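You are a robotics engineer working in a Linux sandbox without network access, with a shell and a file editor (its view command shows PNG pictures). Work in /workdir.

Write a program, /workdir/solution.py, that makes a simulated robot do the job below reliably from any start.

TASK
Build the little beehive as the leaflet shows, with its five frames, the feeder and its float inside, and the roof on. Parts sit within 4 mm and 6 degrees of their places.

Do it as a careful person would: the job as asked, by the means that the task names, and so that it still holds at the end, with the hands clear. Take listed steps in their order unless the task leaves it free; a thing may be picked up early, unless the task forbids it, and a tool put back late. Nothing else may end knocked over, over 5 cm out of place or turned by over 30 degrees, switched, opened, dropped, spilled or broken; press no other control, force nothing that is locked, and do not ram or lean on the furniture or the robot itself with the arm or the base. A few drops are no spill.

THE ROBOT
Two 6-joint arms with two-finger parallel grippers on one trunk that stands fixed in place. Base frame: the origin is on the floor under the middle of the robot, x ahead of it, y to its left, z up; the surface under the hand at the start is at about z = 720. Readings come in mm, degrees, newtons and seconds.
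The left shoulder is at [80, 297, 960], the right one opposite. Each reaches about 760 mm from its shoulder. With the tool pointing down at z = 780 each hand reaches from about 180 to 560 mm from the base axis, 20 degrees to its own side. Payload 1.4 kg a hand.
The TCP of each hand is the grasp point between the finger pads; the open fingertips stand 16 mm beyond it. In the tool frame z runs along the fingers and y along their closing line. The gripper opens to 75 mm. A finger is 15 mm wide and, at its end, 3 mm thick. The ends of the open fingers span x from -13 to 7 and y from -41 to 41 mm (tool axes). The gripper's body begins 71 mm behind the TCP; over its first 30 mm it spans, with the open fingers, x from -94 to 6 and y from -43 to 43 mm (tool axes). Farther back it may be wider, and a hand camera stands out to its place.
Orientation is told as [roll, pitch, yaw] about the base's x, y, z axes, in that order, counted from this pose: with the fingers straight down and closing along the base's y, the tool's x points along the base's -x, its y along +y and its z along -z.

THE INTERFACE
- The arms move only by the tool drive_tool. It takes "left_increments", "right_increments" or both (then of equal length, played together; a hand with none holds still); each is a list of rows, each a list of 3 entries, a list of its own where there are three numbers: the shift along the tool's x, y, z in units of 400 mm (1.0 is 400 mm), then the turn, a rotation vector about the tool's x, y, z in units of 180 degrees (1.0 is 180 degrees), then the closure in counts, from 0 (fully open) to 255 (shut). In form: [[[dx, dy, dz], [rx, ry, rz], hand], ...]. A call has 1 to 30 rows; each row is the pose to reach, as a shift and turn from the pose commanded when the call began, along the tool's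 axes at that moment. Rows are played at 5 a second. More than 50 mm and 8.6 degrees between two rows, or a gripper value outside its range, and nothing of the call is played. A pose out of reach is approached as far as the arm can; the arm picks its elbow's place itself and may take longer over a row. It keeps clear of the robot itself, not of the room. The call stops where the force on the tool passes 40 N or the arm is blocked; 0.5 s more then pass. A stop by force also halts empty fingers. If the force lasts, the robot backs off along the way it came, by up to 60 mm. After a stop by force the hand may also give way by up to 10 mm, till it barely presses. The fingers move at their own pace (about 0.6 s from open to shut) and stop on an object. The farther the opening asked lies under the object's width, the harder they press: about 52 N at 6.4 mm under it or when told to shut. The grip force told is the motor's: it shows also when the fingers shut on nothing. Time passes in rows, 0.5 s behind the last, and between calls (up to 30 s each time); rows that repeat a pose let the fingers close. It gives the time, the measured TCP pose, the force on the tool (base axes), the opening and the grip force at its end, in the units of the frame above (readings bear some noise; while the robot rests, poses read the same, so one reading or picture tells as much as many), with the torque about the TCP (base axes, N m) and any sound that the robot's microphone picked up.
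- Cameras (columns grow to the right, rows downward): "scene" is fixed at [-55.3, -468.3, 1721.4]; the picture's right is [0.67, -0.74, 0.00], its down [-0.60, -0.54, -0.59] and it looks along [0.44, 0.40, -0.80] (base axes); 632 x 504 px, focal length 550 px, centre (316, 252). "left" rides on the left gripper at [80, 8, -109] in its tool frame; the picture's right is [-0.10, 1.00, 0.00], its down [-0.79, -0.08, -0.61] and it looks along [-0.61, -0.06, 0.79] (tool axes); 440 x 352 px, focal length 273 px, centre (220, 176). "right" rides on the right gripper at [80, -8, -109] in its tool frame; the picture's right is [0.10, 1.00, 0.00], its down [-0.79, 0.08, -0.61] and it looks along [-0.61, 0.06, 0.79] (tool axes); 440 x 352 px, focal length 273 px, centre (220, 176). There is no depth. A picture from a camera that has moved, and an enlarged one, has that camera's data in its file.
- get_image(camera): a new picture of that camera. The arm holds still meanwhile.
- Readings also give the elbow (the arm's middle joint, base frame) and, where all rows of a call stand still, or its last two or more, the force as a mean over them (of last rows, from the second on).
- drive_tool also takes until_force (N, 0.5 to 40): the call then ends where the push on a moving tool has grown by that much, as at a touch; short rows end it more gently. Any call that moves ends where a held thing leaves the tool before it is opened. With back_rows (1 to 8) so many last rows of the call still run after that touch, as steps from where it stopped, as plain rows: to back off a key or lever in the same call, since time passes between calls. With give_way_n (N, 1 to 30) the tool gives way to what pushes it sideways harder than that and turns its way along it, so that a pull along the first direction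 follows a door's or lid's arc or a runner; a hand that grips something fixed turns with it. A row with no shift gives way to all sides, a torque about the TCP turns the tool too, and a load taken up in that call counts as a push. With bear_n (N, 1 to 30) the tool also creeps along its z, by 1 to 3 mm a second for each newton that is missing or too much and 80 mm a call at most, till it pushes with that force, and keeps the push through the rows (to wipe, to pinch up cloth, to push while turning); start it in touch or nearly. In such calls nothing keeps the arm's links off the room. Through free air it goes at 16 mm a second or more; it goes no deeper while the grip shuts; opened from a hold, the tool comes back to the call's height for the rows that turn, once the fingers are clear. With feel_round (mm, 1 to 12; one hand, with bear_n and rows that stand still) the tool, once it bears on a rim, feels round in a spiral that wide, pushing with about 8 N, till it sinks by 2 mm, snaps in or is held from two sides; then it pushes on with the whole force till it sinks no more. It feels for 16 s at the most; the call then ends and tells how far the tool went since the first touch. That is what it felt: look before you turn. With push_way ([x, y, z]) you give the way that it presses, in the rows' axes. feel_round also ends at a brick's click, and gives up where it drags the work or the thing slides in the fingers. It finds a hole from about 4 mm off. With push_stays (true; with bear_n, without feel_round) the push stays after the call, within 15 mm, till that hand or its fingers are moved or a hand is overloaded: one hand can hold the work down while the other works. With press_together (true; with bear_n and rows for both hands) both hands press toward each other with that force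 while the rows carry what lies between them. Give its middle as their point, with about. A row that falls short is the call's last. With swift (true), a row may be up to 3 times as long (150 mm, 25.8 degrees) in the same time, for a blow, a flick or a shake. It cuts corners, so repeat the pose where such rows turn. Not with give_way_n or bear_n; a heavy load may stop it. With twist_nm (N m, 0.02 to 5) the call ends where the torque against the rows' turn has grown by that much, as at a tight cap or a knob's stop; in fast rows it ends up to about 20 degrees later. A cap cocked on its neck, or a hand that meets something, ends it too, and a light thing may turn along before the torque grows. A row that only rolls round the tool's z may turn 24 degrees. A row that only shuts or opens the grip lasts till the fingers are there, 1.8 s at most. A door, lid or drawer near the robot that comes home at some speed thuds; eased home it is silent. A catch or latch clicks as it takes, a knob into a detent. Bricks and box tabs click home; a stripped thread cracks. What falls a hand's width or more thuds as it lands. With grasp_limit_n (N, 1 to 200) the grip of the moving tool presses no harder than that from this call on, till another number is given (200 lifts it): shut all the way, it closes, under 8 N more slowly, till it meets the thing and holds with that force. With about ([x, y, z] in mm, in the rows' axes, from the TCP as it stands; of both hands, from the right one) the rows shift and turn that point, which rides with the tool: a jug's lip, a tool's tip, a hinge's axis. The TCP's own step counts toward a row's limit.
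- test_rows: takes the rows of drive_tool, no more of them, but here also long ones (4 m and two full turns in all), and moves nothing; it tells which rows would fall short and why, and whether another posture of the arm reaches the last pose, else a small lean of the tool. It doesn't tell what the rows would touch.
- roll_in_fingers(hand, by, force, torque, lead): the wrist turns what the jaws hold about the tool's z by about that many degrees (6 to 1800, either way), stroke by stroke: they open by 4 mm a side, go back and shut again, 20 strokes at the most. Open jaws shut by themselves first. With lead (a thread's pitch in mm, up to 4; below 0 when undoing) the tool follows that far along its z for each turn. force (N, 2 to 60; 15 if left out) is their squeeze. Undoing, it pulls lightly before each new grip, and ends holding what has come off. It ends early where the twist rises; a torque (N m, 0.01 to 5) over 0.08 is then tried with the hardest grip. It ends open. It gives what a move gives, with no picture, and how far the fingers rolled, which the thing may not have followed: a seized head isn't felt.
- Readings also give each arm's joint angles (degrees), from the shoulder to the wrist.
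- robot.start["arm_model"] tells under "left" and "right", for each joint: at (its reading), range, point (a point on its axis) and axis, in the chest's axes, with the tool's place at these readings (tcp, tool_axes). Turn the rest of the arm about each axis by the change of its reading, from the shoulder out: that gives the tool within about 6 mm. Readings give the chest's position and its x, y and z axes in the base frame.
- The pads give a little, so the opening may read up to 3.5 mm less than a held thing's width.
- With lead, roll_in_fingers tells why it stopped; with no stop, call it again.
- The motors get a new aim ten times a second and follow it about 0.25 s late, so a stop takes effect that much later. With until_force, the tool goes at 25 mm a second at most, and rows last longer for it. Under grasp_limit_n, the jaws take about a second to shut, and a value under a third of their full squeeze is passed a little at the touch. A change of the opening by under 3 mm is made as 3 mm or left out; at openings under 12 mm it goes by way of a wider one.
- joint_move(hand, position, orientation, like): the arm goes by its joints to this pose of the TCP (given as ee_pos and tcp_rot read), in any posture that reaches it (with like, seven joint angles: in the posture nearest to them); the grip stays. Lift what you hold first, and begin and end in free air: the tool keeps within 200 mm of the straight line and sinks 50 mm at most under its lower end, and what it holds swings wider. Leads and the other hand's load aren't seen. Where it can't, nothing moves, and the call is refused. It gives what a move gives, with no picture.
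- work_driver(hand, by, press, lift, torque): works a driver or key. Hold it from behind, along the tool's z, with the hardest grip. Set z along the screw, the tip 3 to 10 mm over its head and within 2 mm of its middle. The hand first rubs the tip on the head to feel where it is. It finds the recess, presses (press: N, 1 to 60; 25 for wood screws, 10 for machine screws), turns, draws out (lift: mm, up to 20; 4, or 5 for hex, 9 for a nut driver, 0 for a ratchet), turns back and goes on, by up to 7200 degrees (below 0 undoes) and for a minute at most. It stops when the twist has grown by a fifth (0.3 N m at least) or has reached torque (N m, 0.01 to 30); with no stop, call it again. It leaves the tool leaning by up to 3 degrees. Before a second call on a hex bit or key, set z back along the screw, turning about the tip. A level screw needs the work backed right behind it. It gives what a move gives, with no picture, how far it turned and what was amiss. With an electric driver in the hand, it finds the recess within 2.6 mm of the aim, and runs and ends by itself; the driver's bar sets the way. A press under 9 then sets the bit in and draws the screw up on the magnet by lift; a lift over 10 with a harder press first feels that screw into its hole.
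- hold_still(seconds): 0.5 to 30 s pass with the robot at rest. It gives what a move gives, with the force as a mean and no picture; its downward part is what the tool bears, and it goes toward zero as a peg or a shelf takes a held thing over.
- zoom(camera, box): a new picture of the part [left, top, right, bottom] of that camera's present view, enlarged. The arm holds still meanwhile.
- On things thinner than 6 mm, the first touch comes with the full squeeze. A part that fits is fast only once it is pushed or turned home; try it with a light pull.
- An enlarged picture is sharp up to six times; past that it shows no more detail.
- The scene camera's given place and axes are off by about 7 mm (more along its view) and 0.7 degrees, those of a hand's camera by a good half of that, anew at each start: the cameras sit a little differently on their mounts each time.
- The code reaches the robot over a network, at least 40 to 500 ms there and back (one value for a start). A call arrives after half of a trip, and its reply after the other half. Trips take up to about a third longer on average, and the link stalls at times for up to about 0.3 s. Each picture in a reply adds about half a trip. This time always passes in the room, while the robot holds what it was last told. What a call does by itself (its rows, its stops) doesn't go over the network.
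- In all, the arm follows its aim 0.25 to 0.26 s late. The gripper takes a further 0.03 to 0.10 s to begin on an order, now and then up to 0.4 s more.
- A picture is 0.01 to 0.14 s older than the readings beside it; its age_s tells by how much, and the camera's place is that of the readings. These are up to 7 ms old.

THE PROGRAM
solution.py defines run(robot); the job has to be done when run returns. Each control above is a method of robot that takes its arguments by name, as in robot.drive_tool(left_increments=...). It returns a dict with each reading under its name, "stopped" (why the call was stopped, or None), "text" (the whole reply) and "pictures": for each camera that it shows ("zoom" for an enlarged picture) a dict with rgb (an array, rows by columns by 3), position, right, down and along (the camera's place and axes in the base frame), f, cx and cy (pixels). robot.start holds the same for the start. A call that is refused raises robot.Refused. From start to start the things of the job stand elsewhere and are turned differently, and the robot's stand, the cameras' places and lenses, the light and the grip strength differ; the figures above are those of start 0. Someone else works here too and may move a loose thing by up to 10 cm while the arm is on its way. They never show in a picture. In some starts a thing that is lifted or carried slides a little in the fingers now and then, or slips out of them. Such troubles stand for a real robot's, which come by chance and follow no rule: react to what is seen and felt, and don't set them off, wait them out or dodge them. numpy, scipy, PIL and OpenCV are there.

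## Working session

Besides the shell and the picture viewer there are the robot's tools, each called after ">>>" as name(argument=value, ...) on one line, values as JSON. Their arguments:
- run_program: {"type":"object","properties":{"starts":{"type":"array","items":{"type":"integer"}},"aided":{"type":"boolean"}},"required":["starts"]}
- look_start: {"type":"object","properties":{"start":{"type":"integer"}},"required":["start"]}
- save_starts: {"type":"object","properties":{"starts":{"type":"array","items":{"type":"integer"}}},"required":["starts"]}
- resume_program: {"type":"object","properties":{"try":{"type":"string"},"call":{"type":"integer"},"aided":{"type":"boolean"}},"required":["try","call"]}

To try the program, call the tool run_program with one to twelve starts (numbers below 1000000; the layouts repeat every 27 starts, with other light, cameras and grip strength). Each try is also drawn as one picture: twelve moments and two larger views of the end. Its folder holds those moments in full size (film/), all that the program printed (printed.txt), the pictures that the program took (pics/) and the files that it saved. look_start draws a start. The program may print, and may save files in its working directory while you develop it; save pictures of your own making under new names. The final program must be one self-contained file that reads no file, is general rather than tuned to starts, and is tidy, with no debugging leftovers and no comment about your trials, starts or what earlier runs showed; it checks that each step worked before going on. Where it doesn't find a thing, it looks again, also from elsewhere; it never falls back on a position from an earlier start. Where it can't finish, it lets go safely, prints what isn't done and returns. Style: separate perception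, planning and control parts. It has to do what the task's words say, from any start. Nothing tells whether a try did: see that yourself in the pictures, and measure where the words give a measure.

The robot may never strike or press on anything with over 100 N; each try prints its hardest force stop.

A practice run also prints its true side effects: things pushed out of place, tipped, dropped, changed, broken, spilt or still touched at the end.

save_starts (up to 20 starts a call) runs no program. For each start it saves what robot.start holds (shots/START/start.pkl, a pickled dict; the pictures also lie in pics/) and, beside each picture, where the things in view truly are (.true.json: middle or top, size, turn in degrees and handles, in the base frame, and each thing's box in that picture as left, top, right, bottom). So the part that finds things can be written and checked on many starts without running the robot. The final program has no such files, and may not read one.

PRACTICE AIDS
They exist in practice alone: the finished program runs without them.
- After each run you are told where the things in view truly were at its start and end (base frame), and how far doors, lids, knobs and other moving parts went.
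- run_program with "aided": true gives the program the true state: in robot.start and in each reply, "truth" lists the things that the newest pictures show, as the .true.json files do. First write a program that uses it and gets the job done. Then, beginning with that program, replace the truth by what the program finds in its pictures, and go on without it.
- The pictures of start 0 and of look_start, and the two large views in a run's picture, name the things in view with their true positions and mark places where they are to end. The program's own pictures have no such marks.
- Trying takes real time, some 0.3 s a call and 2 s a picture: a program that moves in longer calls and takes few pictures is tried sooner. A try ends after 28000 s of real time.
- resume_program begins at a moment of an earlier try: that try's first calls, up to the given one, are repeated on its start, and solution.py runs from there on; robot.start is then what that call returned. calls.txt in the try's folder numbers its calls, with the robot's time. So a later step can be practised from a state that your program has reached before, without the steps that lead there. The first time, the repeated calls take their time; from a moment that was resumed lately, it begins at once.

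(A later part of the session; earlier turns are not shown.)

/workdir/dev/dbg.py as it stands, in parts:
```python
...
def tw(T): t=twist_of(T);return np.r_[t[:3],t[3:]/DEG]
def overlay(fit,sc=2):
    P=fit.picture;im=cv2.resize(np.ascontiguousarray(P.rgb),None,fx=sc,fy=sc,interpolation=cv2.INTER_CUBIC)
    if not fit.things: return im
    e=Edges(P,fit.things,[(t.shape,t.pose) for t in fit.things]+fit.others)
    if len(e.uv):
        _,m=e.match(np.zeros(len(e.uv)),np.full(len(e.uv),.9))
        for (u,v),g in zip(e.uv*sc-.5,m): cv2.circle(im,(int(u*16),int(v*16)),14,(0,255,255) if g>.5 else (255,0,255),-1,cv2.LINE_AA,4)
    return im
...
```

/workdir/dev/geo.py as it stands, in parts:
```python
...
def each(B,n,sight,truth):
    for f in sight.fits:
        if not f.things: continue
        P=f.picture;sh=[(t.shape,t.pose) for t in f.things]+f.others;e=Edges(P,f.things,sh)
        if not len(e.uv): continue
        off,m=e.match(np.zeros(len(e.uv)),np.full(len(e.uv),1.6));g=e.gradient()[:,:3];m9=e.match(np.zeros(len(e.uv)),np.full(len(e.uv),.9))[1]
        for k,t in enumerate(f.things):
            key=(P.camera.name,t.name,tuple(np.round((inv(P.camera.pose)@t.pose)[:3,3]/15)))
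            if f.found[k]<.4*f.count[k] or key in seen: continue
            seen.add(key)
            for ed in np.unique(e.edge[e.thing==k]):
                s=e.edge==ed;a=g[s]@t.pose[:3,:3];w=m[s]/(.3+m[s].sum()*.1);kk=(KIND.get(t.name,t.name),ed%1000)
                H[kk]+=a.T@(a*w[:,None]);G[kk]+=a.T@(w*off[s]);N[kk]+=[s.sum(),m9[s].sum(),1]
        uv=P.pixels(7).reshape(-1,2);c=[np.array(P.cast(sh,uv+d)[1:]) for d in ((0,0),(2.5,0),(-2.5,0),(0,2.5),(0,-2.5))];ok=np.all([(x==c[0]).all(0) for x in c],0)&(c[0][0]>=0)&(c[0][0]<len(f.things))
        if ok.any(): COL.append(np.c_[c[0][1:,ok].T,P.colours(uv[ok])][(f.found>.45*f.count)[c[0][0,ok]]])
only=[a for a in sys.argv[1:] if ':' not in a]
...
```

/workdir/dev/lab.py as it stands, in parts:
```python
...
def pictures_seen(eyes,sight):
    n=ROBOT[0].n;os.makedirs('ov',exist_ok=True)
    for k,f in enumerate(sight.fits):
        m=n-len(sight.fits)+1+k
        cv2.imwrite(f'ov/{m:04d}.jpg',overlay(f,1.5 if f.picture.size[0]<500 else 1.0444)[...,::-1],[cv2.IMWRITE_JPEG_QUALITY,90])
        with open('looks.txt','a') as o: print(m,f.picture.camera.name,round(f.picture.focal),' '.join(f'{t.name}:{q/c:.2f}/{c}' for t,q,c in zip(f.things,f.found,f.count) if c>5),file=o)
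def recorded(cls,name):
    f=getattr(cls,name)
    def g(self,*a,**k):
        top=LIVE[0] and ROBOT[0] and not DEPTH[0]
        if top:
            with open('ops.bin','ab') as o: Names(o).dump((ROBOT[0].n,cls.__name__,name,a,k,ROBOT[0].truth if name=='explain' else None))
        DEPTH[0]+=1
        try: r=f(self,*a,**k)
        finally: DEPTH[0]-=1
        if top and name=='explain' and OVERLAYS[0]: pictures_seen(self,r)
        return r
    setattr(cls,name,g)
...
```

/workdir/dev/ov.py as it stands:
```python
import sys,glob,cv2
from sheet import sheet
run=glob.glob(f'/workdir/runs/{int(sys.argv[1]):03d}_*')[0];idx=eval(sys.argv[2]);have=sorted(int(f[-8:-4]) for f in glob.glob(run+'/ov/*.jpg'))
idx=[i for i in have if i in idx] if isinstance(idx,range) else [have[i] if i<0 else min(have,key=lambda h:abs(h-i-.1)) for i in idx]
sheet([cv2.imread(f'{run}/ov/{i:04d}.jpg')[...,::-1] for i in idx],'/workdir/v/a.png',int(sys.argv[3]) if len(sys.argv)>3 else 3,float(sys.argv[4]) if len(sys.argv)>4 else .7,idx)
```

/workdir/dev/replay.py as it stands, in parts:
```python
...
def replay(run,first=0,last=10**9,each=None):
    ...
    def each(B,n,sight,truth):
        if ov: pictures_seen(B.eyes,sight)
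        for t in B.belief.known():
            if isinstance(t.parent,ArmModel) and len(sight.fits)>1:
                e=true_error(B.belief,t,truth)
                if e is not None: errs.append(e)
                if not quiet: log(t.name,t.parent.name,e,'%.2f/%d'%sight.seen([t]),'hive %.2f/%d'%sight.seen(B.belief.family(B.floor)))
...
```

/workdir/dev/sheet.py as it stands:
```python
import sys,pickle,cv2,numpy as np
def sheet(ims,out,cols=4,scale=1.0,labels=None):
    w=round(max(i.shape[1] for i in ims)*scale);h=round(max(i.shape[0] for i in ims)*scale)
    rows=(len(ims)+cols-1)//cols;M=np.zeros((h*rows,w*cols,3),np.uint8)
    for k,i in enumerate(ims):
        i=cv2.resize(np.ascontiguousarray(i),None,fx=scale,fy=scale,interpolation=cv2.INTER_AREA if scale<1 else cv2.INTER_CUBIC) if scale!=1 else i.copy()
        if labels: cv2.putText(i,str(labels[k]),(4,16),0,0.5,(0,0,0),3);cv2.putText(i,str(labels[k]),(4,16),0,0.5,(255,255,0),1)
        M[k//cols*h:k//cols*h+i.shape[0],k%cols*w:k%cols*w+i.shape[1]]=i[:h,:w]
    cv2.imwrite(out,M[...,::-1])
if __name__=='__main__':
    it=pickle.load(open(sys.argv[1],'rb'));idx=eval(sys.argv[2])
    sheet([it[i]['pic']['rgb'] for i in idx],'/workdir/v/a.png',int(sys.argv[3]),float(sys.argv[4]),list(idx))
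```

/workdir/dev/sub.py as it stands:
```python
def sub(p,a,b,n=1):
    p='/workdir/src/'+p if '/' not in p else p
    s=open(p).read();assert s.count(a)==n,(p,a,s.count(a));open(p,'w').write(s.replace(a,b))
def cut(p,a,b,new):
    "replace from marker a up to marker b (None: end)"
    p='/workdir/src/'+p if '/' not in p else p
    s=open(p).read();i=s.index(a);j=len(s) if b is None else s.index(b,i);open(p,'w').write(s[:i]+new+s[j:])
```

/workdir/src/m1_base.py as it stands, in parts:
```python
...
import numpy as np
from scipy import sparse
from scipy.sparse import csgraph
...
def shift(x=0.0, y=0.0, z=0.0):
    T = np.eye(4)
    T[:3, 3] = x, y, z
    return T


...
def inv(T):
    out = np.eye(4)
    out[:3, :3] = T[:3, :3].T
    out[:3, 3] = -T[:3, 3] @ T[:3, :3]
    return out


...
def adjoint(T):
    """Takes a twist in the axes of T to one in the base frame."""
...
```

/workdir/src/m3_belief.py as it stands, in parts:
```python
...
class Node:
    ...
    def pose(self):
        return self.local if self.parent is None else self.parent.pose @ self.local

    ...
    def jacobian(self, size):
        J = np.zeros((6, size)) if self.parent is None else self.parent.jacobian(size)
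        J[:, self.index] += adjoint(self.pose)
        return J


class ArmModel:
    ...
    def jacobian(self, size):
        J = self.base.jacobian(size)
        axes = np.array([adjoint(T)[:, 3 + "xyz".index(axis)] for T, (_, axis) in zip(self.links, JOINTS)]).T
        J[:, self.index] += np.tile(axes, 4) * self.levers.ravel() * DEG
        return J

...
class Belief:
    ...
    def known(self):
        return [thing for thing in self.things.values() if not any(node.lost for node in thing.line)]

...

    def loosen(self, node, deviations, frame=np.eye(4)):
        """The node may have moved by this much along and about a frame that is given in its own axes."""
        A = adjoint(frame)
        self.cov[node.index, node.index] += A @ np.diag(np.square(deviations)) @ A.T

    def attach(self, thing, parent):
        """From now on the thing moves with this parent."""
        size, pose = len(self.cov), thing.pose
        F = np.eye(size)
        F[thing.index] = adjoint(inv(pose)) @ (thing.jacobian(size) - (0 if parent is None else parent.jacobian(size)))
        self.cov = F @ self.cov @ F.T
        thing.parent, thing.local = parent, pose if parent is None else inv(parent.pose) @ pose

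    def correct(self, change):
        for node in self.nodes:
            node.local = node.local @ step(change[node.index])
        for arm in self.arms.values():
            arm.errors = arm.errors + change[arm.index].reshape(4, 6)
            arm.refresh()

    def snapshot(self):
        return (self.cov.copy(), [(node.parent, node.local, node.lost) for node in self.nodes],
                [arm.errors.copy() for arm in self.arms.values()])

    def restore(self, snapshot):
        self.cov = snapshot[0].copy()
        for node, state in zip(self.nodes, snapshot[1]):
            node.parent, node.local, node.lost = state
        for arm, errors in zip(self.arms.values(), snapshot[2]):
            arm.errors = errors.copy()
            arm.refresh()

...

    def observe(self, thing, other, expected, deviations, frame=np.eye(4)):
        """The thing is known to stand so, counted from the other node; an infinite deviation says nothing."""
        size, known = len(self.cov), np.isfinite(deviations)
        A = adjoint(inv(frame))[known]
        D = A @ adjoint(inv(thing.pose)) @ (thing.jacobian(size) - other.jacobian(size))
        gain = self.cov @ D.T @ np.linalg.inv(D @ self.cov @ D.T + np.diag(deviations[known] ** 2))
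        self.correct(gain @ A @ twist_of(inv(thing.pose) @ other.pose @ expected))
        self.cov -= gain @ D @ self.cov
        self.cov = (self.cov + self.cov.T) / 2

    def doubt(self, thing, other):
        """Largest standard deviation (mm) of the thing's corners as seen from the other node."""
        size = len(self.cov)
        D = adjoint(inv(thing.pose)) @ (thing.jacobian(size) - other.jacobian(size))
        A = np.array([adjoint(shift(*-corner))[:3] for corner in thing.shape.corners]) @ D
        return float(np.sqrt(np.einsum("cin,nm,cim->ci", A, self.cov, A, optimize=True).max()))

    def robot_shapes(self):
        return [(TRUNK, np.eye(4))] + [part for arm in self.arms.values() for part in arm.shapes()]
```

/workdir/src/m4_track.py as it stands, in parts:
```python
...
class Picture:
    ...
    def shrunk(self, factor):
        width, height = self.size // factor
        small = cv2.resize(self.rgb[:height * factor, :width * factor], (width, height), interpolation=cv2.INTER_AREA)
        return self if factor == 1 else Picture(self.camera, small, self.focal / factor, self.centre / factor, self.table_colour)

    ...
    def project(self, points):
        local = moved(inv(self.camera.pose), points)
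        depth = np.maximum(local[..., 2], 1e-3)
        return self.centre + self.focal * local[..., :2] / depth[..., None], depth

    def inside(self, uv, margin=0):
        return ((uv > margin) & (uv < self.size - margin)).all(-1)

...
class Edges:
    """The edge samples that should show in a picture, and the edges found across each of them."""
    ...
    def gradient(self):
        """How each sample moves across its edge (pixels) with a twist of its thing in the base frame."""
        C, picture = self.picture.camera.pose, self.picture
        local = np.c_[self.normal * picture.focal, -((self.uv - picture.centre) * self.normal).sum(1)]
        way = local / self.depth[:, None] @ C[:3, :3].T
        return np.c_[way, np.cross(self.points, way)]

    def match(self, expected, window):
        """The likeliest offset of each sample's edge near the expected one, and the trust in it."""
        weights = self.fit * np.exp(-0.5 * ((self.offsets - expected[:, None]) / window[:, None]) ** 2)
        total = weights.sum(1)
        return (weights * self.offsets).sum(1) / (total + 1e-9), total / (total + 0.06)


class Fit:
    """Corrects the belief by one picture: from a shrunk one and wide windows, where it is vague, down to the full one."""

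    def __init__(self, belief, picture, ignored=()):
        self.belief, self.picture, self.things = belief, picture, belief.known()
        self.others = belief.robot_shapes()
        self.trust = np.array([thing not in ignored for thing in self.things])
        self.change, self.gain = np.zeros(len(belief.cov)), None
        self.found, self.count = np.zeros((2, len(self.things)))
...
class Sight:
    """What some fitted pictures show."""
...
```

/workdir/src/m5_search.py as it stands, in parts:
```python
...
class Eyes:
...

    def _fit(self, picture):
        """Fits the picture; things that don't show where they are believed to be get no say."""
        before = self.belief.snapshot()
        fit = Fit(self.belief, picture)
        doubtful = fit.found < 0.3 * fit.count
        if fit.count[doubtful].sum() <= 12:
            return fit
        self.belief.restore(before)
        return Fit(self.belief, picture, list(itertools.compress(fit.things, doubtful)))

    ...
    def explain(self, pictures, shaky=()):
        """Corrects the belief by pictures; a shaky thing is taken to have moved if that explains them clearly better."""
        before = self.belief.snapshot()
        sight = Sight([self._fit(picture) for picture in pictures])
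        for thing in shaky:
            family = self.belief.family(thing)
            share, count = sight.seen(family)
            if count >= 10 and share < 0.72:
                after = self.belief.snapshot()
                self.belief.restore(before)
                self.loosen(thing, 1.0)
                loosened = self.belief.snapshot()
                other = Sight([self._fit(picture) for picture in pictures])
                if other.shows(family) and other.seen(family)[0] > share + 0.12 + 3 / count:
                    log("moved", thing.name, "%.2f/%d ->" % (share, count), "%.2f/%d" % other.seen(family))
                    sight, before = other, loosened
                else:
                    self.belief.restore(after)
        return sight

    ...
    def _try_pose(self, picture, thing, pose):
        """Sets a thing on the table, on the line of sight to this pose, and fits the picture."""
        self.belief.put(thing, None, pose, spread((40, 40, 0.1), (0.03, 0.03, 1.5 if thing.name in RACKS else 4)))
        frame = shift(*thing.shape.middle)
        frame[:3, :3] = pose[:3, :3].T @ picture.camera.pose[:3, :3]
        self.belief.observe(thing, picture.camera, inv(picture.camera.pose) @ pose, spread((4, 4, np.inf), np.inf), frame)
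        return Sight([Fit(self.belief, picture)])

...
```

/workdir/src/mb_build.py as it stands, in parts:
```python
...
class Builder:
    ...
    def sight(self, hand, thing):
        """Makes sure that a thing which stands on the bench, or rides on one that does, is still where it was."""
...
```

View /workdir/start0/pics/000_scene.png

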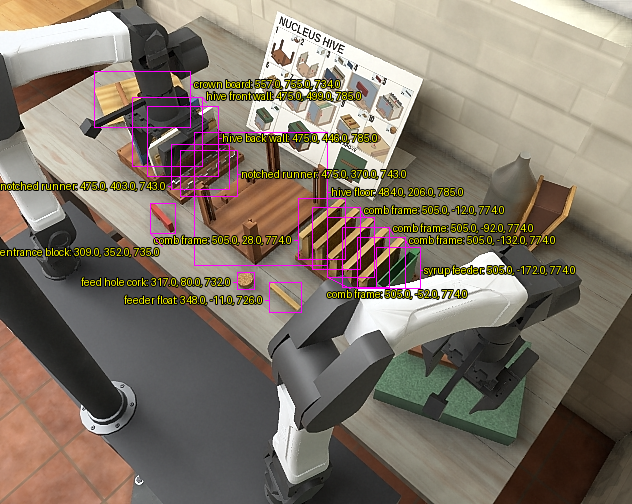

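```bash
cd /workdir/dev; grep -v '!!' ../runs/021_start9/printed.txt | head -150 | cut -c1-150; sed -n '/^44[4-9]/,/^467/p' ../runs/021_start9/looks.txt | cut -c1-330
```

```text
0 == start t=0
56 survey floor 7/0; wall rack 7/-0; runner rack 7/-0; frame rack 7/-0; crown board 7/-0; roof 9/-0; entrance block 6/0;
56 == end wall 1 t=87
56 site 22 390.2 130.1 -94.92501995057404 ['float']
62 reach float -1.4 0.7 -1.7 0.0 -0.2 0.0
64 reach float -0.4 0.7 -0.2 0.0 -0.2 0.0
67 in hand 10.6 0.2 -0.0 -0.7 0.0 0.0 -0.0
80 reach floor -0.5 1.1 -0.4 0.0 -0.0 -0.1
88 slid -6.3 -2.8 0.0 -0.0 0.0 -1.0
88 plan end wall 1 left 7
96 reach end wall 1 -0.8 0.5 -0.6 0.0 0.2 -0.0
99 in hand 9.3 -0.5 -0.0 0.4 -0.2 -0.2 0.1
106 align 0.2 0.3 -0.9 0.1 -0.0 -0.1 0.23
109 pushed 0.2 0.5 108.9 0.1 -0.0 -0.0
112 down 2.5 0.3 -0.1 0.3 -0.6 -0.0
116 placed 1.7 0.5 -0.0 0.0 -0.1 0.0 0.89/127
116 == end wall 2 t=194
116 plan end wall 2 left 6
122 reach end wall 2 -0.8 0.6 -0.7 -0.0 -0.0 -0.3
125 in hand 9.3 0.1 -0.1 0.5 -0.1 -0.1 0.1
132 align -0.2 0.4 -1.1 0.0 -0.0 0.1 0.30
135 pushed -0.3 -0.2 107.5 -0.0 0.0 0.1
138 down 1.9 0.2 0.1 0.4 -0.1 -0.1
142 placed 1.9 0.5 0.1 0.1 -0.1 0.0 0.88/152
142 == back wall t=224
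142 plan back wall left 7
148 reach back wall -0.9 0.1 1.0 -0.1 0.3 -0.2
151 in hand 9.6 -0.2 -0.1 1.0 -0.3 0.3 0.3
158 align -0.4 0.0 -0.3 0.0 0.1 -0.2 0.26
161 pushed 0.4 -0.2 107.6 -0.0 0.1 -0.2
164 down 2.3 -0.5 -0.0 0.0 -0.2 -0.1
168 placed 1.4 -0.2 -0.1 0.1 -0.1 0.0 0.86/330
168 == front wall t=256
168 plan front wall left 3
174 reach front wall -0.2 -1.3 0.1 0.3 0.0 0.1
177 in hand 9.6 -0.2 0.0 0.7 0.4 0.3 0.1
184 align -0.5 0.9 -0.5 0.4 0.1 -0.0 0.44
187 pushed -0.9 0.2 108.4 0.0 0.2 -0.0
190 down 0.5 -0.1 0.6 0.1 0.1 -0.0
194 placed 1.0 -0.4 0.1 0.2 0.0 -0.1 0.59/335
194 == entrance block t=289
194 plan entrance block left 4
200 reach entrance block -0.7 -0.4 0.7 0.2 0.2 -0.2
203 in hand 11.2 -0.7 -0.2 0.6 -0.4 0.3 0.1
210 align -1.4 -0.1 0.4 0.3 0.2 -0.0 0.32
213 align -0.8 0.1 -0.6 0.2 0.3 0.0 0.28
216 pushed -0.3 0.1 0.3 0.1 -0.0 -0.1
222 placed -0.4 2.8 0.1 0.6 0.0 0.1 0.81/106
222 == runner 1 t=327
222 plan runner 1 left 2
228 reach runner 1 -0.8 0.2 -0.8 -0.2 0.2 0.1
231 in hand 2.6 -0.2 -0.2 1.2 0.1 0.0 0.2
238 align -0.6 -0.4 0.4 0.1 0.3 0.1 0.33
241 pushed 0.8 0.3 1.8 0.1 -0.1 0.2
244 down 0.8 -0.1 -1.6 -0.2 -0.5 0.2
248 placed -2.4 0.5 -0.4 0.0 -0.0 0.1 0.81/161
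248 == runner 2 t=369
248 plan runner 2 left 4
254 reach runner 2 -0.2 -1.0 -0.4 0.2 -0.1 -0.1
257 in hand 2.2 -0.0 0.0 -0.3 0.4 0.9 0.1
264 align -0.4 -0.9 0.1 -0.2 0.2 0.0 0.43
267 pushed -0.2 -0.3 3.2 -0.1 -0.0 -0.2
270 down 0.9 -0.2 -0.7 0.0 -1.2 0.0
274 placed -1.2 0.4 -0.2 0.9 -0.2 0.2 0.68/137
274 == frame 1 t=408
274 plan frame 1 left 7
281 reach frame 1 0.7 -1.0 -2.0 0.2 0.2 0.1
283 reach frame 1 0.8 -1.3 -1.3 0.3 0.1 -0.0
285 reach frame 1 -0.1 -0.8 -0.8 -0.2 0.0 0.0
288 in hand 13.1 0.4 -0.2 -0.1 0.2 0.2 -0.2
295 align -0.5 -1.4 1.2 -0.0 -0.0 -0.1 0.18
298 align -0.1 0.2 -0.4 -0.1 -0.1 -0.1 0.15
301 pushed 0.8 -0.1 2.8 -0.0 -0.0 -0.1
304 down 1.5 0.0 0.7 0.1 -0.3 -0.1
308 placed 2.1 -0.7 -0.0 0.1 -0.1 -1.5 0.78/167
308 == frame 2 t=450
308 plan frame 2 left 7
314 reach frame 2 -1.0 -0.8 -0.7 0.1 0.1 -0.0
317 in hand 13.1 -1.7 -0.3 2.4 -0.5 -0.0 0.4
324 align -0.9 0.9 0.3 0.5 0.2 -0.0 0.18
327 align 0.7 0.3 1.5 -0.1 -0.3 -0.1 0.16
330 pushed 1.3 0.4 1.8 0.0 -0.8 0.0
333 down 0.5 0.5 0.8 0.1 -0.2 0.1
337 placed 2.6 -0.1 0.1 0.1 -0.0 -1.3 0.80/173
337 == frame 3 t=491
337 plan frame 3 left 23
343 reach frame 3 0.0 -1.0 -1.4 0.1 0.1 0.0
346 in hand 13.1 -1.0 -0.2 0.6 -0.1 -0.0 0.1
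353 align 0.0 0.2 -0.5 0.4 -0.0 -0.1 0.16
356 align -0.4 -2.2 -0.1 0.2 0.1 -0.4 0.17
359 align -0.1 -0.8 -0.1 -0.0 0.1 -0.2 0.16
362 pushed 1.3 -0.6 3.4 -0.1 -0.8 -0.2
365 down 0.9 -0.1 0.9 0.1 -0.4 -0.2
369 placed 2.8 -0.9 0.1 -0.0 -0.1 -1.6 0.80/160
369 == frame 4 t=530
369 plan frame 4 right 23
377 reach frame 4 -0.5 -1.2 1.0 0.4 0.1 0.2
380 in hand 13.1 -0.6 0.2 1.2 0.8 -0.1 -0.4
387 align -2.2 -2.6 -4.7 -0.8 0.5 0.2 0.17
390 align 0.5 -1.3 -0.9 -0.7 0.1 -0.1 0.14
393 align 2.1 2.1 4.9 0.5 -0.4 -0.2 0.16
396 align 1.9 1.1 2.8 0.1 -0.4 -0.2 0.16
399 align 1.5 0.3 -0.4 0.1 -0.6 -0.1 0.17
402 align 1.4 -0.8 -0.9 -0.1 -0.3 -0.1 0.16
405 pushed 0.9 -0.4 5.1 -0.1 -0.3 -0.1
408 down -0.1 -0.1 1.2 -0.1 -0.0 -0.1
412 placed 1.5 -1.4 0.2 -0.2 -0.0 -1.4 0.79/117
412 == frame 5 t=595
412 plan frame 5 right 7
418 reach frame 5 -0.1 -0.2 -0.2 0.0 0.2 -0.1
421 in hand 13.1 -0.0 0.2 -0.0 0.5 -0.0 -0.2
428 align -1.6 -0.3 -0.9 -0.1 0.4 0.1 0.15
431 align -1.4 1.7 1.8 0.5 0.0 0.2 0.17
434 align 0.4 -0.4 0.3 -0.3 -0.2 -0.1 0.16
437 pushed 0.6 0.3 3.0 -0.1 -0.4 0.0
440 down 0.9 0.8 0.9 0.1 -0.3 0.1
444 placed 2.0 -0.7 -0.0 -0.1 -0.1 -1.5 0.82/125
444 == feeder t=633
444 plan feeder right 7
450 reach feeder -0.9 0.4 -0.7 -0.2 0.1 0.0
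453 in hand 21.1 -0.8 0.1 -2.0 -0.4 -1.3 0.2
460 align -0.5 -2.3 -1.8 -0.7 0.2 -0.2 0.20
463 align 0.3 -0.0 0.0 0.2 -0.4 -0.1 0.17
466 align 16.0 8.8 24.9 1.2 -4.6 -0.2 0.32
469 align 17.3 10.1 27.7 1.3 -5.3 0.1 0.29
472 align 16.0 5.7 16.6 0.4 -4.1 -0.2 0.39
475 align 17.0 6.1 16.0 1.1 -4.1 -0.4 0.35
478 moved floor 0.31/1852 -> 0.78/1680
478 pushed -12.2 7.6 42.5 1.3 -6.8 -5.2
481 felt -8.1 3.2 43.8 -0.5 -10.0 -7.1
484 align 13.6 5.7 18.3 -1.0 -4.9 -1.7 0.57
487 align 10.8 4.1 12.5 0.2 -3.2 -1.6 0.55
490 align 12.3 9.6 25.0 1.0 -4.2 -1.2 0.44
493 align 14.2 4.6 15.4 1.2 -3.2 -1.3 0.47
496 moved floor 0.35/1869 -> 0.79/1697
496 pushed -12.4 6.0 38.4 1.5 -5.2 -6.3
499 felt -5.1 0.3 39.4 -0.9 -10.3 -8.5
502 align 11.6 6.2 19.5 -0.7 -4.5 -2.5 0.50
505 align 12.2 4.5 12.5 0.3 -3.3 -1.5 0.48
508 align 12.2 3.2 10.9 0.3 -3.0 -1.6 0.46
511 align 11.0 4.4 9.7 0.6 -2.7 -1.1 0.54
514 moved floor 0.35/1891 -> 0.78/1726
514 pushed -10.5 3.6 36.2 0.8 -6.2 -6.6
517 felt -9.6 4.5 36.0 1.8 -6.5 -9.1
Traceback (most recent call last):
  File "solution.py", line 3, in run
444 left camera 483 back wall:0.87/95 front wall:0.85/109 end wall 1:0.84/19 end wall 2:0.77/79 runner 1:0.83/63 runner 2:0.77/65 frame rack:0.72/8 frame 1:0.79/102 frame 2:0.88/88 frame 3:0.88/87 frame 4:0.89/81 frame 5:0.89/71 floor:0.83/223 entrance block:0.89/53
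445 drive right 3 [369.3, 110.5, 878.5] [-0.3, 0.1, -1.3] 33.9  ['left_mean force: [0.34, 0.2, 0.03]', 'right_mean force: [-0.25, -0.42, -1.82]', "right joints allow a turn about the tool's z of: [50.0, -190.0]"]
446 drive right 16 [495.4, -221.4, 870.9] [0.4, -1.0, 2.7] 33.9  ["right joints allow a turn about the tool's z of: [110.0, -130.0]"]
447 right camera 273 frame rack:0.92/44 feeder:0.79/157 roof:0.88/124
448 drive right 2 [494.8, -220.7, 851.9] [0.1, -0.7, 1.5] 33.9  ["right joints allow a turn about the tool's z of: [110.0, -130.0]"]
449 drive right 5 [495.3, -221.3, 825.5] [-0.9, 0.0, 1.6] 33.9  ["right joints allow a turn about the tool's z of: [110.0, -130.0]"]
450 right camera 273 frame rack:0.91/55 feeder:0.60/147 roof:0.70/117
451 drive right 3 [494.9, -220.6, 825.2] [-0.7, 0.1, 2.1] 21.1  ['left_mean force: [-0.47, -0.49, -0.78]', 'right_mean force: [-1.25, 0.01, 1.91]', "right joints allow a turn about the tool's z of: [110.0, -130.0]"]
452 drive right 8 [493.9, -220.5, 862.0] [-0.5, 0.5, -2.3] 21.1  ["right joints allow a turn about the tool's z of: [110.0, -130.0]"]
453 right camera 273 frame rack:0.90/48 feeder:0.67/131 roof:0.86/127
454 drive right 18 [366.2, 78.2, 955.8] [2.3, 5.1, -0.8] 21.1  ["right joints allow a turn about the tool's z of: [50.0, -180.0]"]
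455 drive right 2 [367.9, 78.8, 954.6] [-1.1, -0.8, 0.1] 21.1  ["right joints allow a turn about the tool's z of: [50.0, -180.0]"]
456 right camera 273 back wall:0.86/70 end wall 1:0.90/31 end wall 2:0.87/10 runner 1:0.85/52 frame rack:0.91/36 frame 1:0.82/47 frame 2:0.86/74 frame 3:0.87/64 frame 4:0.72/57 frame 5:0.77/18 feeder:0.62/128 floor:0.70/82
457 left camera 482 back wall:0.87/99 front wall:0.86/107 end wall 1:0.85/10 end wall 2:0.79/84 runner 1:0.85/65 runner 2:0.84/58 frame rack:0.59/21 frame 1:0.82/98 frame 2:0.86/93 frame 3:0.89/86 frame 4:0.86/81 frame 5:0.87/77 feeder:0.53/118 floor:0.85/239 entrance block:0.88/58 float:0.33/13
458 drive right 4 [367.9, 79.2, 953.1] [1.7, 3.1, 0.5] 21.1  ["right joints allow a turn about the tool's z of: [50.0, -180.0]"]
459 right camera 273 back wall:0.88/69 end wall 1:0.89/30 end wall 2:0.88/7 runner 1:0.81/56 frame rack:0.89/35 frame 1:0.80/43 frame 2:0.88/66 frame 3:0.87/64 frame 4:0.76/56 frame 5:0.74/28 feeder:0.69/124 floor:0.71/71
460 left camera 479 back wall:0.85/102 front wall:0.85/107 end wall 1:0.83/10 end wall 2:0.79/83 runner 1:0.82/63 runner 2:0.82/56 frame rack:0.67/23 frame 1:0.79/96 frame 2:0.84/88 frame 3:0.89/85 frame 4:0.88/81 frame 5:0.88/74 feeder:0.49/123 floor:0.85/240 entrance block:0.88/53 float:0.26/16
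461 drive right 4 [369.1, 79.2, 954.9] [1.5, 3.8, 0.4] 21.1  ["right joints allow a turn about the tool's z of: [50.0, -180.0]"]
462 right camera 273 back wall:0.86/79 end wall 1:0.90/29 end wall 2:0.81/9 runner 1:0.82/61 frame rack:0.88/34 frame 1:0.81/44 frame 2:0.84/64 frame 3:0.86/59 frame 4:0.78/53 frame 5:0.84/14 feeder:0.65/129 floor:0.76/76
463 left camera 479 back wall:0.85/100 front wall:0.85/107 end wall 1:0.84/11 end wall 2:0.79/83 runner 1:0.81/64 runner 2:0.81/58 frame rack:0.60/23 frame 1:0.79/98 frame 2:0.87/86 frame 3:0.89/85 frame 4:0.87/80 frame 5:0.89/74 feeder:0.51/123 floor:0.84/238 entrance block:0.87/53 float:0.22/16
464 drive right 11 [377.9, 83.4, 882.2] [-9.8, -2.7, 25.7] 21.1  ["right joints allow a turn about the tool's z of: [50.0, -180.0]"]
465 right camera 273 back wall:0.68/88 front wall:0.03/98 end wall 1:0.21/64 runner 1:0.50/64 frame rack:0.10/20 frame 1:0.49/20 frame 2:0.27/56 frame 3:0.27/86 frame 4:0.27/85 frame 5:0.16/39 feeder:0.28/114 floor:0.06/113
466 left camera 479 back wall:0.12/84 front wall:0.03/108 end wall 1:0.17/19 end wall 2:0.21/84 runner 1:0.17/52 runner 2:0.03/58 frame rack:0.03/9 frame 1:0.40/97 frame 2:0.38/87 frame 3:0.43/86 frame 4:0.41/81 frame 5:0.46/76 feeder:0.18/77 floor:0.08/236 entrance block:0.06/53
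467 drive right 5 [378.6, 83.2, 884.3] [-5.5, -1.4, 15.4] 21.1 stopped in row 5 (right hand): the force on the tool passed its limit at 43 N (the readings are from after the stop); the commanded pose is now the measured one ["right joints allow a turn about the tool's z of: [50.0, -180.0]", 'stops so far: 1, the hardest at 43 N'
```

```bash
cd /workdir/dev; OMP_NUM_THREADS=1 python3 ov.py 21 "[451,453,456,457,462,463]" 3 0.75
```

```text
(no output)
```

View /workdir/v/a.png

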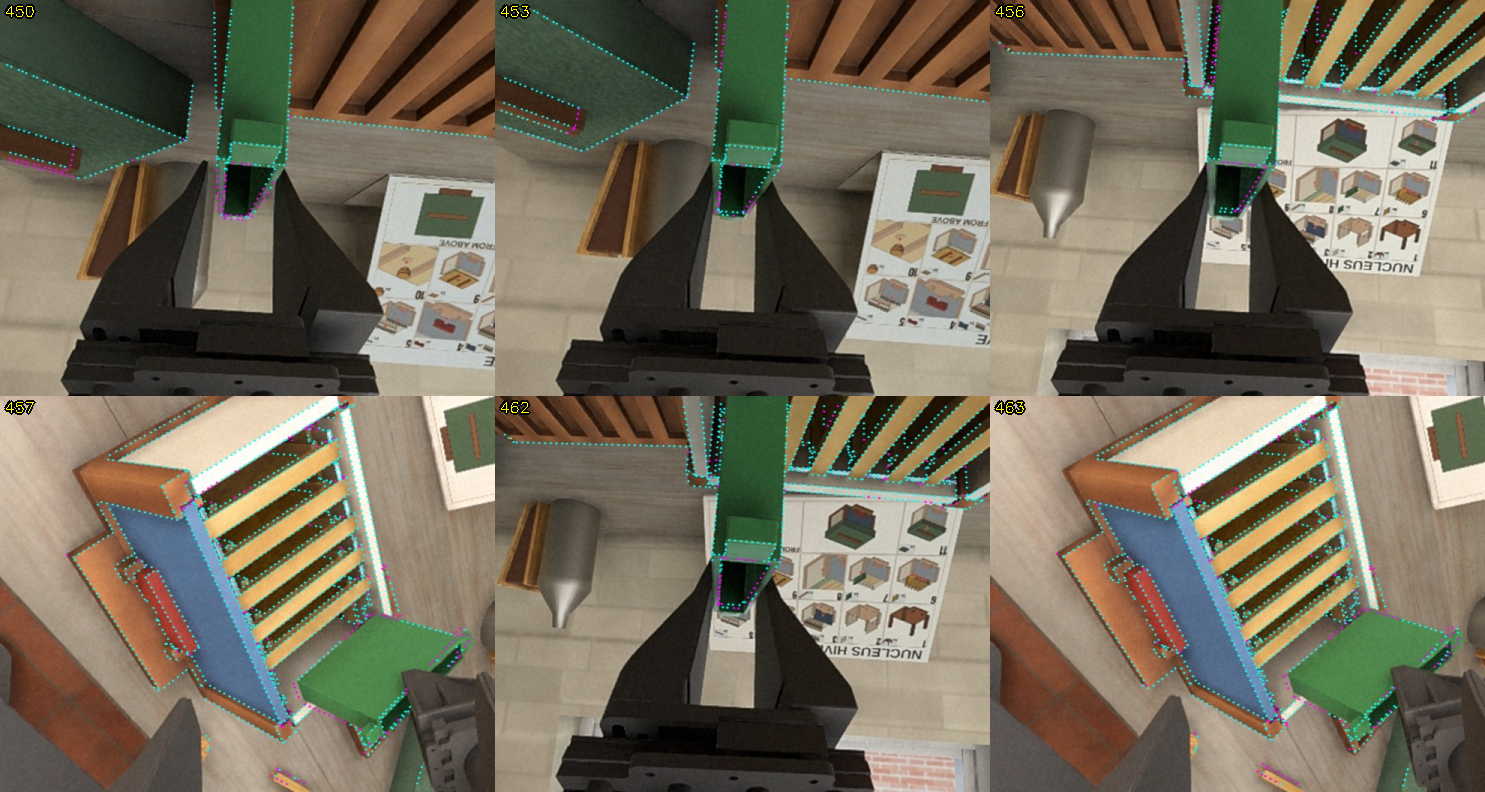

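```bash
cd /workdir/dev; OMP_NUM_THREADS=1 python3 replay.py 21 0 466 2>&1 | tail -70
```

```text
103 end wall 1 left -1.1 0.0 -0.2 0.85/180 hive 0.88/295
106 end wall 1 left -1.0 0.4 0.3 0.86/180 hive 0.87/290
109 end wall 1 left -0.9 -0.4 0.1 0.86/171 hive 0.88/302
112 end wall 1 left 0.6 0.4 -1.0 0.80/61 hive 0.86/291
129 end wall 2 left -2.4 0.6 -0.4 0.87/154 hive 0.87/522
132 end wall 2 left -1.9 0.4 0.1 0.82/171 hive 0.87/502
135 end wall 2 left -2.1 0.9 -0.3 0.82/165 hive 0.87/518
138 end wall 2 left -1.0 0.8 -0.7 0.90/94 hive 0.87/558
155 back wall left -1.2 -0.5 -0.3 0.81/339 hive 0.86/558
158 back wall left -0.5 -0.4 -0.1 0.82/337 hive 0.85/558
161 back wall left -0.8 -0.7 -0.2 0.82/338 hive 0.85/590
164 back wall left 0.3 -0.3 0.2 0.87/221 hive 0.84/585
181 front wall left 1.0 0.6 0.3 0.69/322 hive 0.86/1015
184 front wall left 0.8 1.0 -0.3 0.69/321 hive 0.86/1030
187 front wall left -0.5 0.7 0.6 0.69/313 hive 0.86/1032
190 front wall left -0.1 0.2 -0.2 0.67/262 hive 0.85/898
207 entrance block left -0.7 -0.0 0.4 0.68/66 hive 0.80/1089
210 entrance block left -1.1 -0.7 -0.1 0.72/56 hive 0.80/1057
213 entrance block left -0.5 -0.0 -0.3 0.73/55 hive 0.80/1052
216 entrance block left -1.1 -0.5 -0.2 0.73/57 hive 0.79/1010
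235 runner 1 left -0.7 0.9 -0.7 0.88/163 hive 0.78/1293
238 runner 1 left -1.2 0.6 -0.0 0.78/142 hive 0.77/1211
241 runner 1 left 0.2 0.3 -1.2 0.82/116 hive 0.77/1188
244 runner 1 left 1.0 0.0 -1.7 0.83/115 hive 0.77/1179
261 runner 2 left -0.4 -1.1 -0.8 0.71/128 hive 0.80/1279
264 runner 2 left -0.9 -1.2 -0.2 0.71/125 hive 0.83/1138
267 runner 2 left -0.8 -0.6 -0.8 0.69/100 hive 0.83/1162
270 runner 2 left -0.0 -0.6 -0.6 0.69/105 hive 0.83/1149
292 frame 1 left -0.9 0.4 0.2 0.77/222 hive 0.83/1285
295 frame 1 left -1.2 0.8 -0.4 0.78/225 hive 0.83/1302
298 frame 1 left -0.5 0.4 -0.1 0.70/141 hive 0.82/1431
301 frame 1 left -0.6 1.1 0.1 0.72/104 hive 0.81/1370
304 frame 1 left -1.2 0.9 -0.0 0.75/92 hive 0.83/1311
321 frame 2 left -1.0 0.2 -0.3 0.78/209 hive 0.83/1316
324 frame 2 left -1.2 0.7 -0.2 0.80/210 hive 0.83/1316
327 frame 2 left -0.1 0.2 -0.1 0.74/142 hive 0.82/1438
330 frame 2 left -0.1 0.2 0.2 0.76/100 hive 0.81/1294
333 frame 2 left 0.7 0.3 -0.8 0.73/101 hive 0.81/1287
350 frame 3 left -0.0 0.0 0.2 0.77/210 hive 0.81/1362
353 frame 3 left 0.3 -0.1 -0.0 0.80/205 hive 0.82/1361
356 frame 3 left -0.3 -0.4 0.4 0.75/127 hive 0.81/1314
359 frame 3 left 0.1 0.2 0.3 0.76/134 hive 0.82/1310
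362 frame 3 left -0.2 0.3 -0.1 0.74/96 hive 0.83/1169
365 frame 3 left -0.2 0.6 0.4 0.73/91 hive 0.84/1152
384 frame 4 right 0.5 0.2 -0.1 0.76/229 hive 0.83/1524
387 frame 4 right -0.0 0.0 -0.3 0.76/215 hive 0.83/1545
390 frame 4 right 0.4 -0.0 -0.4 0.76/217 hive 0.84/1536
393 frame 4 right -0.1 0.2 -0.6 0.83/109 hive 0.82/1516
396 frame 4 right -0.3 -0.5 -0.8 0.84/101 hive 0.82/1492
399 frame 4 right -0.0 -0.1 -0.0 0.83/91 hive 0.82/1488
402 frame 4 right -0.1 0.0 -0.5 0.84/93 hive 0.82/1485
405 frame 4 right -0.7 0.4 0.5 0.85/61 hive 0.84/1374
408 frame 4 right -0.5 0.8 -0.4 0.80/55 hive 0.84/1332
425 frame 5 right -0.3 -0.4 -0.4 0.79/229 hive 0.84/1621
428 frame 5 right -0.1 -0.0 -0.6 0.79/225 hive 0.84/1620
431 frame 5 right 0.1 -0.5 0.1 0.83/108 hive 0.83/1753
434 frame 5 right -0.6 -0.3 -0.4 0.84/101 hive 0.82/1746
437 frame 5 right -0.6 0.2 0.3 0.87/64 hive 0.83/1592
440 frame 5 right -0.1 -0.4 -0.8 0.85/55 hive 0.83/1551
457 feeder right -2.0 -0.1 -2.8 0.58/246 hive 0.84/1660
460 feeder right -2.4 -0.5 -2.5 0.59/247 hive 0.84/1628
463 feeder right -1.7 0.0 -2.7 0.58/252 hive 0.84/1625
466 feeder right 18.5 -0.3 -14.5 0.24/191 hive 0.24/1836
63 rms [2.51 0.53 1.98] max [18.55  1.2  14.51]
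```

```bash
cd /workdir/dev; OMP_NUM_THREADS=1 python3 - <<'E'
import cv2,numpy as np
ims=[cv2.imread(f'/workdir/runs/021_start9/ov/{n:04d}.jpg') for n in (447,450,453)]
a=np.hstack([cv2.resize(i[0:330,240:440],None,fx=2,fy=2,interpolation=cv2.INTER_CUBIC) for i in ims])
b=cv2.imread('/workdir/runs/021_start9/ov/0463.jpg')[270:528,330:660]
b=cv2.resize(b,None,fx=660/258,fy=660/258,interpolation=cv2.INTER_CUBIC)[:660]
cv2.imwrite('/workdir/v/a.png',np.hstack([a,b]))
E
```

```text
(no output)
```

View /workdir/v/a.png

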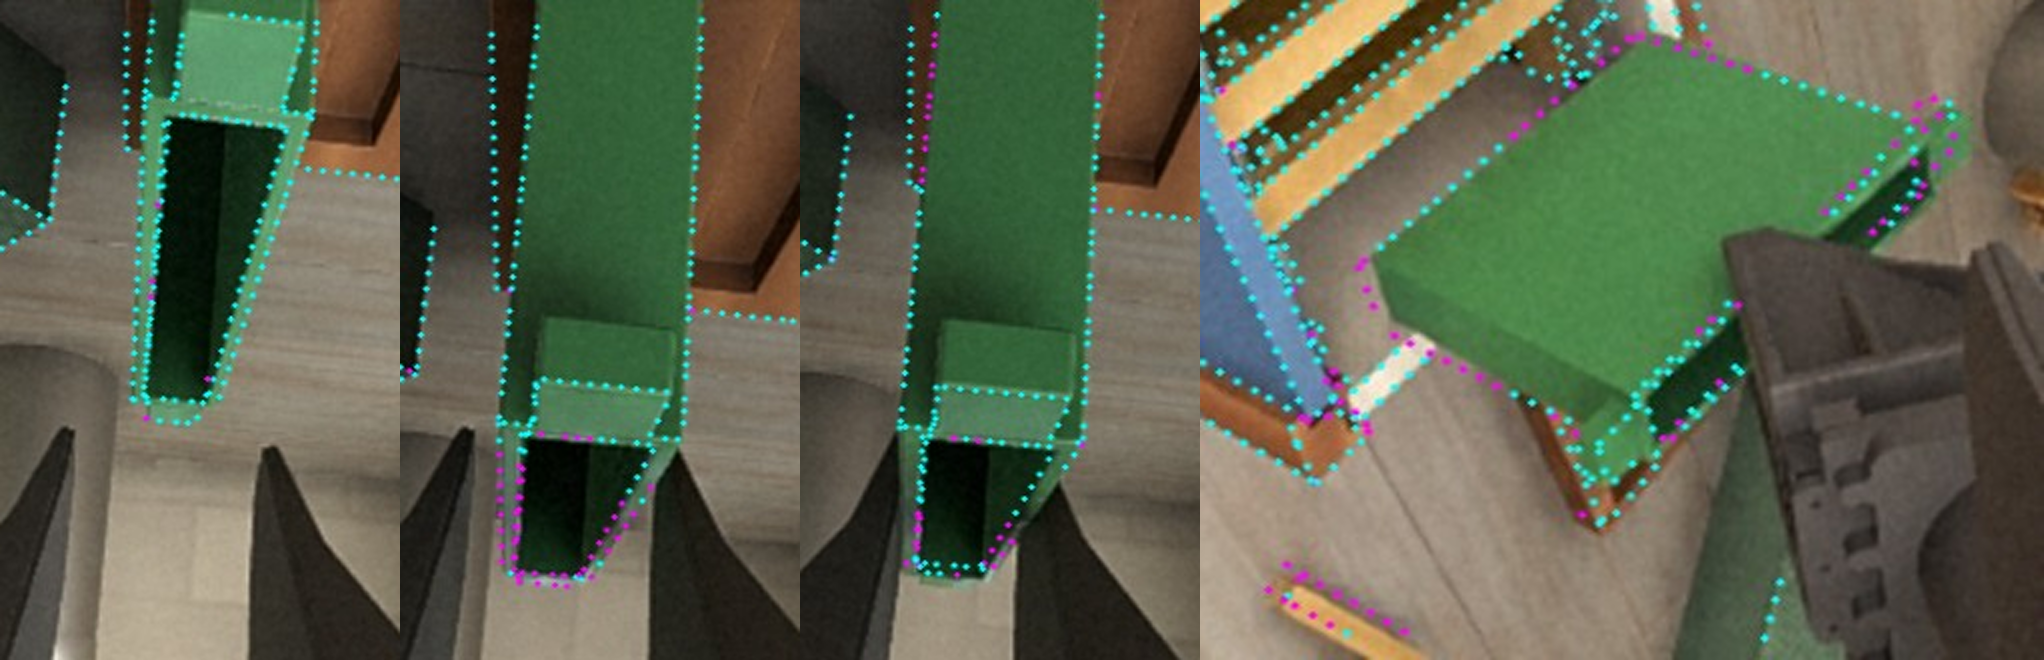

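```bash
cd /workdir; rm -rf bak/src_b; cp -r src bak/src_b; cp -r dev bak/dev_b; cd dev; python3 - <<'E'
from sub import *
cut('m4_track.py','class Fit:',None,'''class View:
    """One picture's part in a round of fitting: its edge samples as linear functions of the belief."""

    SHAPE_ERROR = 0.2

    def __init__(self, belief, picture, things, others, widest):
        self.edges = edges = Edges(picture, things, [(thing.shape, thing.pose) for thing in things] + others)
        shown, column = np.unique(edges.thing, return_inverse=True)
        self.D = np.concatenate([belief.relative(things[k], picture.camera) for k in shown] + [np.zeros((0, len(belief.cov)))])
        self.A = np.zeros((len(edges.uv), len(self.D)))
        np.put_along_axis(self.A, 6 * column[:, None] + np.arange(6), edges.gradient(), 1)
        vague = np.sqrt(np.maximum(((self.A @ (self.D @ belief.cov @ self.D.T)) * self.A).sum(1), 0))
        blur = self.SHAPE_ERROR * picture.focal / edges.depth
        self.least = np.hypot(0.72, blur)
        self.window = np.maximum(np.clip(1.5 * vague + 1, 1, min(widest, 7)), self.least)
        self.shared = (0.25 ** 2 + blur ** 2) / 2

    def pull(self, twists, trust):
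        """The information and the pull of the edges that match once the things have moved by these twists."""
        offsets, matched = self.edges.match(self.A @ twists, self.window)
        variance = self.window ** 2 / 2 + np.bincount(self.edges.edge, matched)[self.edges.edge] * self.shared
        weighted = self.A.T * (trust[self.edges.thing] * matched / variance)
        self.window = np.maximum(self.window * 0.76, self.least)
        return weighted @ self.A, weighted @ offsets

    def tally(self, twists, count):
        """For each thing: how many samples found their edge, and how many there are."""
        matched = self.edges.match(self.A @ twists, np.maximum(self.window, 1.15 * self.least))[1]
        return np.bincount(self.edges.thing, matched, count), np.bincount(self.edges.thing, minlength=count)


class Fit:
    """Corrects the belief by pictures: from shrunk ones and wide windows, where it is vague, down to the full ones."""

    def __init__(self, belief, pictures, ignored=()):
        self.belief, self.pictures, self.things = belief, pictures, belief.known()
        self.others = belief.robot_shapes()
        self.trust = np.array([thing not in ignored for thing in self.things])
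        self.change, self.gain = np.zeros(len(belief.cov)), None
        self.found, self.count = np.zeros((2, len(pictures), len(self.things)))
        reach = np.array([self._vagueness(picture) for picture in pictures])
        for _ in range(6 if self.things else 0):
            factor = np.clip(np.ceil(reach / 6), 1, 4).astype(int)
            last = reach.max() < 1.6 and self.gain is not None
            self._round([picture.shrunk(f) for picture, f in zip(pictures, factor)], reach / factor)
            reach = np.minimum(reach / 2.2, np.where(factor == 1, 1.5, 6.0 * (factor - 1)))
            if last or self.gain is None:
                break
        if self.gain is not None:
            D, K = self.gain
            B = belief.cov @ D.T
            belief.cov -= B @ ((K + K.T) / 2) @ B.T

    def _vagueness(self, picture):
        """How far (pixels) the vaguest thing in view may show from where it is believed to be."""
        worst = 0.0
        for thing in self.things:
            middle = thing.middle
            uv, depth = picture.project(middle)
            if picture.inside(uv, -60) and depth > 30:
                A = picture.camera.pose[:3, :2].T @ adjoint(shift(*-middle))[:3] @ self.belief.relative(thing, picture.camera)
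                worst = max(worst, np.sqrt(np.diag(A @ self.belief.cov @ A.T).max()) * picture.focal / depth)
        return 1.5 * worst + 1

    def _round(self, pictures, widest):
        views = {k: View(self.belief, picture, self.things, self.others, widest[k]) for k, picture in enumerate(pictures)}
        views = {k: view for k, view in views.items() if len(view.A) >= 6}
        if not views:
            return
        D = np.concatenate([view.D for view in views.values()])
        S, cuts = D @ self.belief.cov @ D.T, np.cumsum([len(view.D) for view in views.values()])[:-1]
        done, twists = D @ self.change, np.zeros(len(D))
        for _ in range(9):
            blocks, pulls = zip(*(view.pull(part, self.trust) for view, part in zip(views.values(), np.split(twists, cuts))))
            H = linalg.block_diag(*blocks)
            system = np.eye(len(D)) + H @ S
            pull = np.linalg.solve(system, np.concatenate(pulls) + H @ done)
            twists = S @ pull - done
        for (k, view), part in zip(views.items(), np.split(twists, cuts)):
            self.found[k], self.count[k] = view.tally(part, len(self.things))
        change = self.belief.cov @ (D.T @ pull)
        self.belief.correct(change - self.change)
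        self.change, self.gain = change, (D, np.linalg.solve(system, H))

    def seen(self, things):
        """The share of these things' edge samples that found an edge, and how many there were."""
        chosen = [thing in things for thing in self.things]
        count = self.count[:, chosen].sum()
        return self.found[:, chosen].sum() / max(count, 1), count

    def shows(self, things):
        share, count = self.seen(things)
        return count >= 10 and share >= 0.5

    def denies(self, things):
        share, count = self.seen(things)
        return count >= 10 and share < 0.5
''')
sub('m1_base.py','from scipy import sparse','from scipy import linalg, sparse')
sub('m3_belief.py','''    def observe(self,''','''    def relative(self, thing, other):
        """How the thing's pose as seen from the other node (a twist in the base frame) changes with the states."""
        return thing.jacobian(len(self.cov)) - (0 if other is None else other.jacobian(len(self.cov)))

    def observe(self,''')
sub('m3_belief.py','''        size, pose = len(self.cov), thing.pose
        F = np.eye(size)
        F[thing.index] = adjoint(inv(pose)) @ (thing.jacobian(size) - (0 if parent is None else parent.jacobian(size)))''','''        F, pose = np.eye(len(self.cov)), thing.pose
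        F[thing.index] = adjoint(inv(pose)) @ self.relative(thing, parent)''')
sub('m3_belief.py','''        size, known = len(self.cov), np.isfinite(deviations)''','''        known = np.isfinite(deviations)''')
sub('m3_belief.py','''D = A @ adjoint(inv(thing.pose)) @ (thing.jacobian(size) - other.jacobian(size))''','''D = A @ adjoint(inv(thing.pose)) @ self.relative(thing, other)''')
sub('m3_belief.py','''        size = len(self.cov)
        D = adjoint(inv(thing.pose)) @ (thing.jacobian(size) - other.jacobian(size))''','''        D = adjoint(inv(thing.pose)) @ self.relative(thing, other)''')
cut('m5_search.py','    def _fit(self','    def loosen(','''    def _fit(self, pictures):
        """Fits the pictures; things that don't show where they are believed to be get no say."""
        before = self.belief.snapshot()
        fit = Fit(self.belief, pictures)
        doubtful = fit.found.sum(0) < 0.3 * fit.count.sum(0)
        if fit.count[:, doubtful].sum() <= 12:
            return fit
        self.belief.restore(before)
        return Fit(self.belief, pictures, list(itertools.compress(fit.things, doubtful)))

''')
sub('m5_search.py','Sight([self._fit(picture) for picture in pictures])','self._fit(pictures)',2)
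sub('m5_search.py','Sight([Fit(self.belief, picture)])','Fit(self.belief, [picture])')
sub('/workdir/dev/dbg.py','def overlay(fit,sc=2):\n    P=fit.picture;','def overlay(fit,P,sc=2):\n    ')
sub('/workdir/dev/dbg.py','np.full(len(e.uv),.9)','1.15*np.hypot(.72,View.SHAPE_ERROR*P.focal/e.depth)')
cut('/workdir/dev/lab.py','    for k,f in enumerate(sight.fits):','def recorded','''    f=sight
    for k,P in enumerate(f.pictures):
        m=n-len(f.pictures)+1+k
        cv2.imwrite(f'ov/{m:04d}.jpg',overlay(f,P,1.5 if P.size[0]<500 else 1.0444)[...,::-1],[cv2.IMWRITE_JPEG_QUALITY,90])
        with open('looks.txt','a') as o: print(m,P.camera.name,round(P.focal),' '.join(f'{t.name}:{q/c:.2f}/{c:.0f}' for t,q,c in zip(f.things,f.found[k],f.count[k]) if c>5),file=o)
''')
sub('/workdir/dev/replay.py','len(sight.fits)>1','len(sight.pictures)>1')
sub('/workdir/dev/geo.py','''    for f in sight.fits:
        if not f.things: continue
        P=f.picture;''','''    f=sight
    for j,P in enumerate(f.pictures):
        if not f.things: continue
        ''')
sub('/workdir/dev/geo.py','f.found[k]<.4*f.count[k]','f.found[j,k]<.4*f.count[j,k]')
sub('/workdir/dev/geo.py','(f.found>.45*f.count)','(f.found[j]>.45*f.count[j])')
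E
time OMP_NUM_THREADS=1 python3 replay.py 21 0 464 2>&1 | tail -22
```

```text
359 frame 3 left 0.1 0.2 0.5 0.77/132 hive 0.82/1318
362 frame 3 left -0.4 0.3 -0.1 0.74/91 hive 0.84/1180
365 frame 3 left -0.2 0.6 0.6 0.72/91 hive 0.84/1149
384 frame 4 right 0.5 0.2 -0.1 0.76/230 hive 0.83/1514
387 frame 4 right 0.1 -0.1 -0.3 0.75/213 hive 0.83/1540
390 frame 4 right 0.5 -0.1 -0.4 0.76/218 hive 0.83/1522
393 frame 4 right -0.2 0.1 -0.6 0.85/108 hive 0.82/1509
396 frame 4 right -0.3 -0.6 -0.8 0.85/100 hive 0.82/1502
399 frame 4 right 0.0 -0.2 0.0 0.79/96 hive 0.82/1488
402 frame 4 right 0.0 -0.1 -0.4 0.81/94 hive 0.83/1480
405 frame 4 right -0.6 0.3 0.4 0.84/60 hive 0.84/1380
408 frame 4 right -0.7 0.8 -0.3 0.80/53 hive 0.84/1345
425 frame 5 right -0.3 -0.5 -0.4 0.79/229 hive 0.83/1618
428 frame 5 right -0.1 -0.1 -0.6 0.79/226 hive 0.83/1635
431 frame 5 right 0.2 -0.6 0.0 0.83/108 hive 0.83/1755
434 frame 5 right -0.6 -0.3 -0.4 0.80/107 hive 0.82/1750
437 frame 5 right -0.3 0.2 0.2 0.87/66 hive 0.83/1601
440 frame 5 right 0.1 -0.4 -0.8 0.86/56 hive 0.83/1556
457 feeder right -0.6 0.3 -0.1 0.70/244 hive 0.83/1666
460 feeder right -1.0 -0.0 0.3 0.68/256 hive 0.83/1653
463 feeder right -0.4 0.4 0.1 0.68/256 hive 0.84/1641
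62 rms [0.86 0.5  0.48] max [2.27 1.12 1.52]
real	0m27.478s
user	0m27.253s
sys	0m0.228s
```

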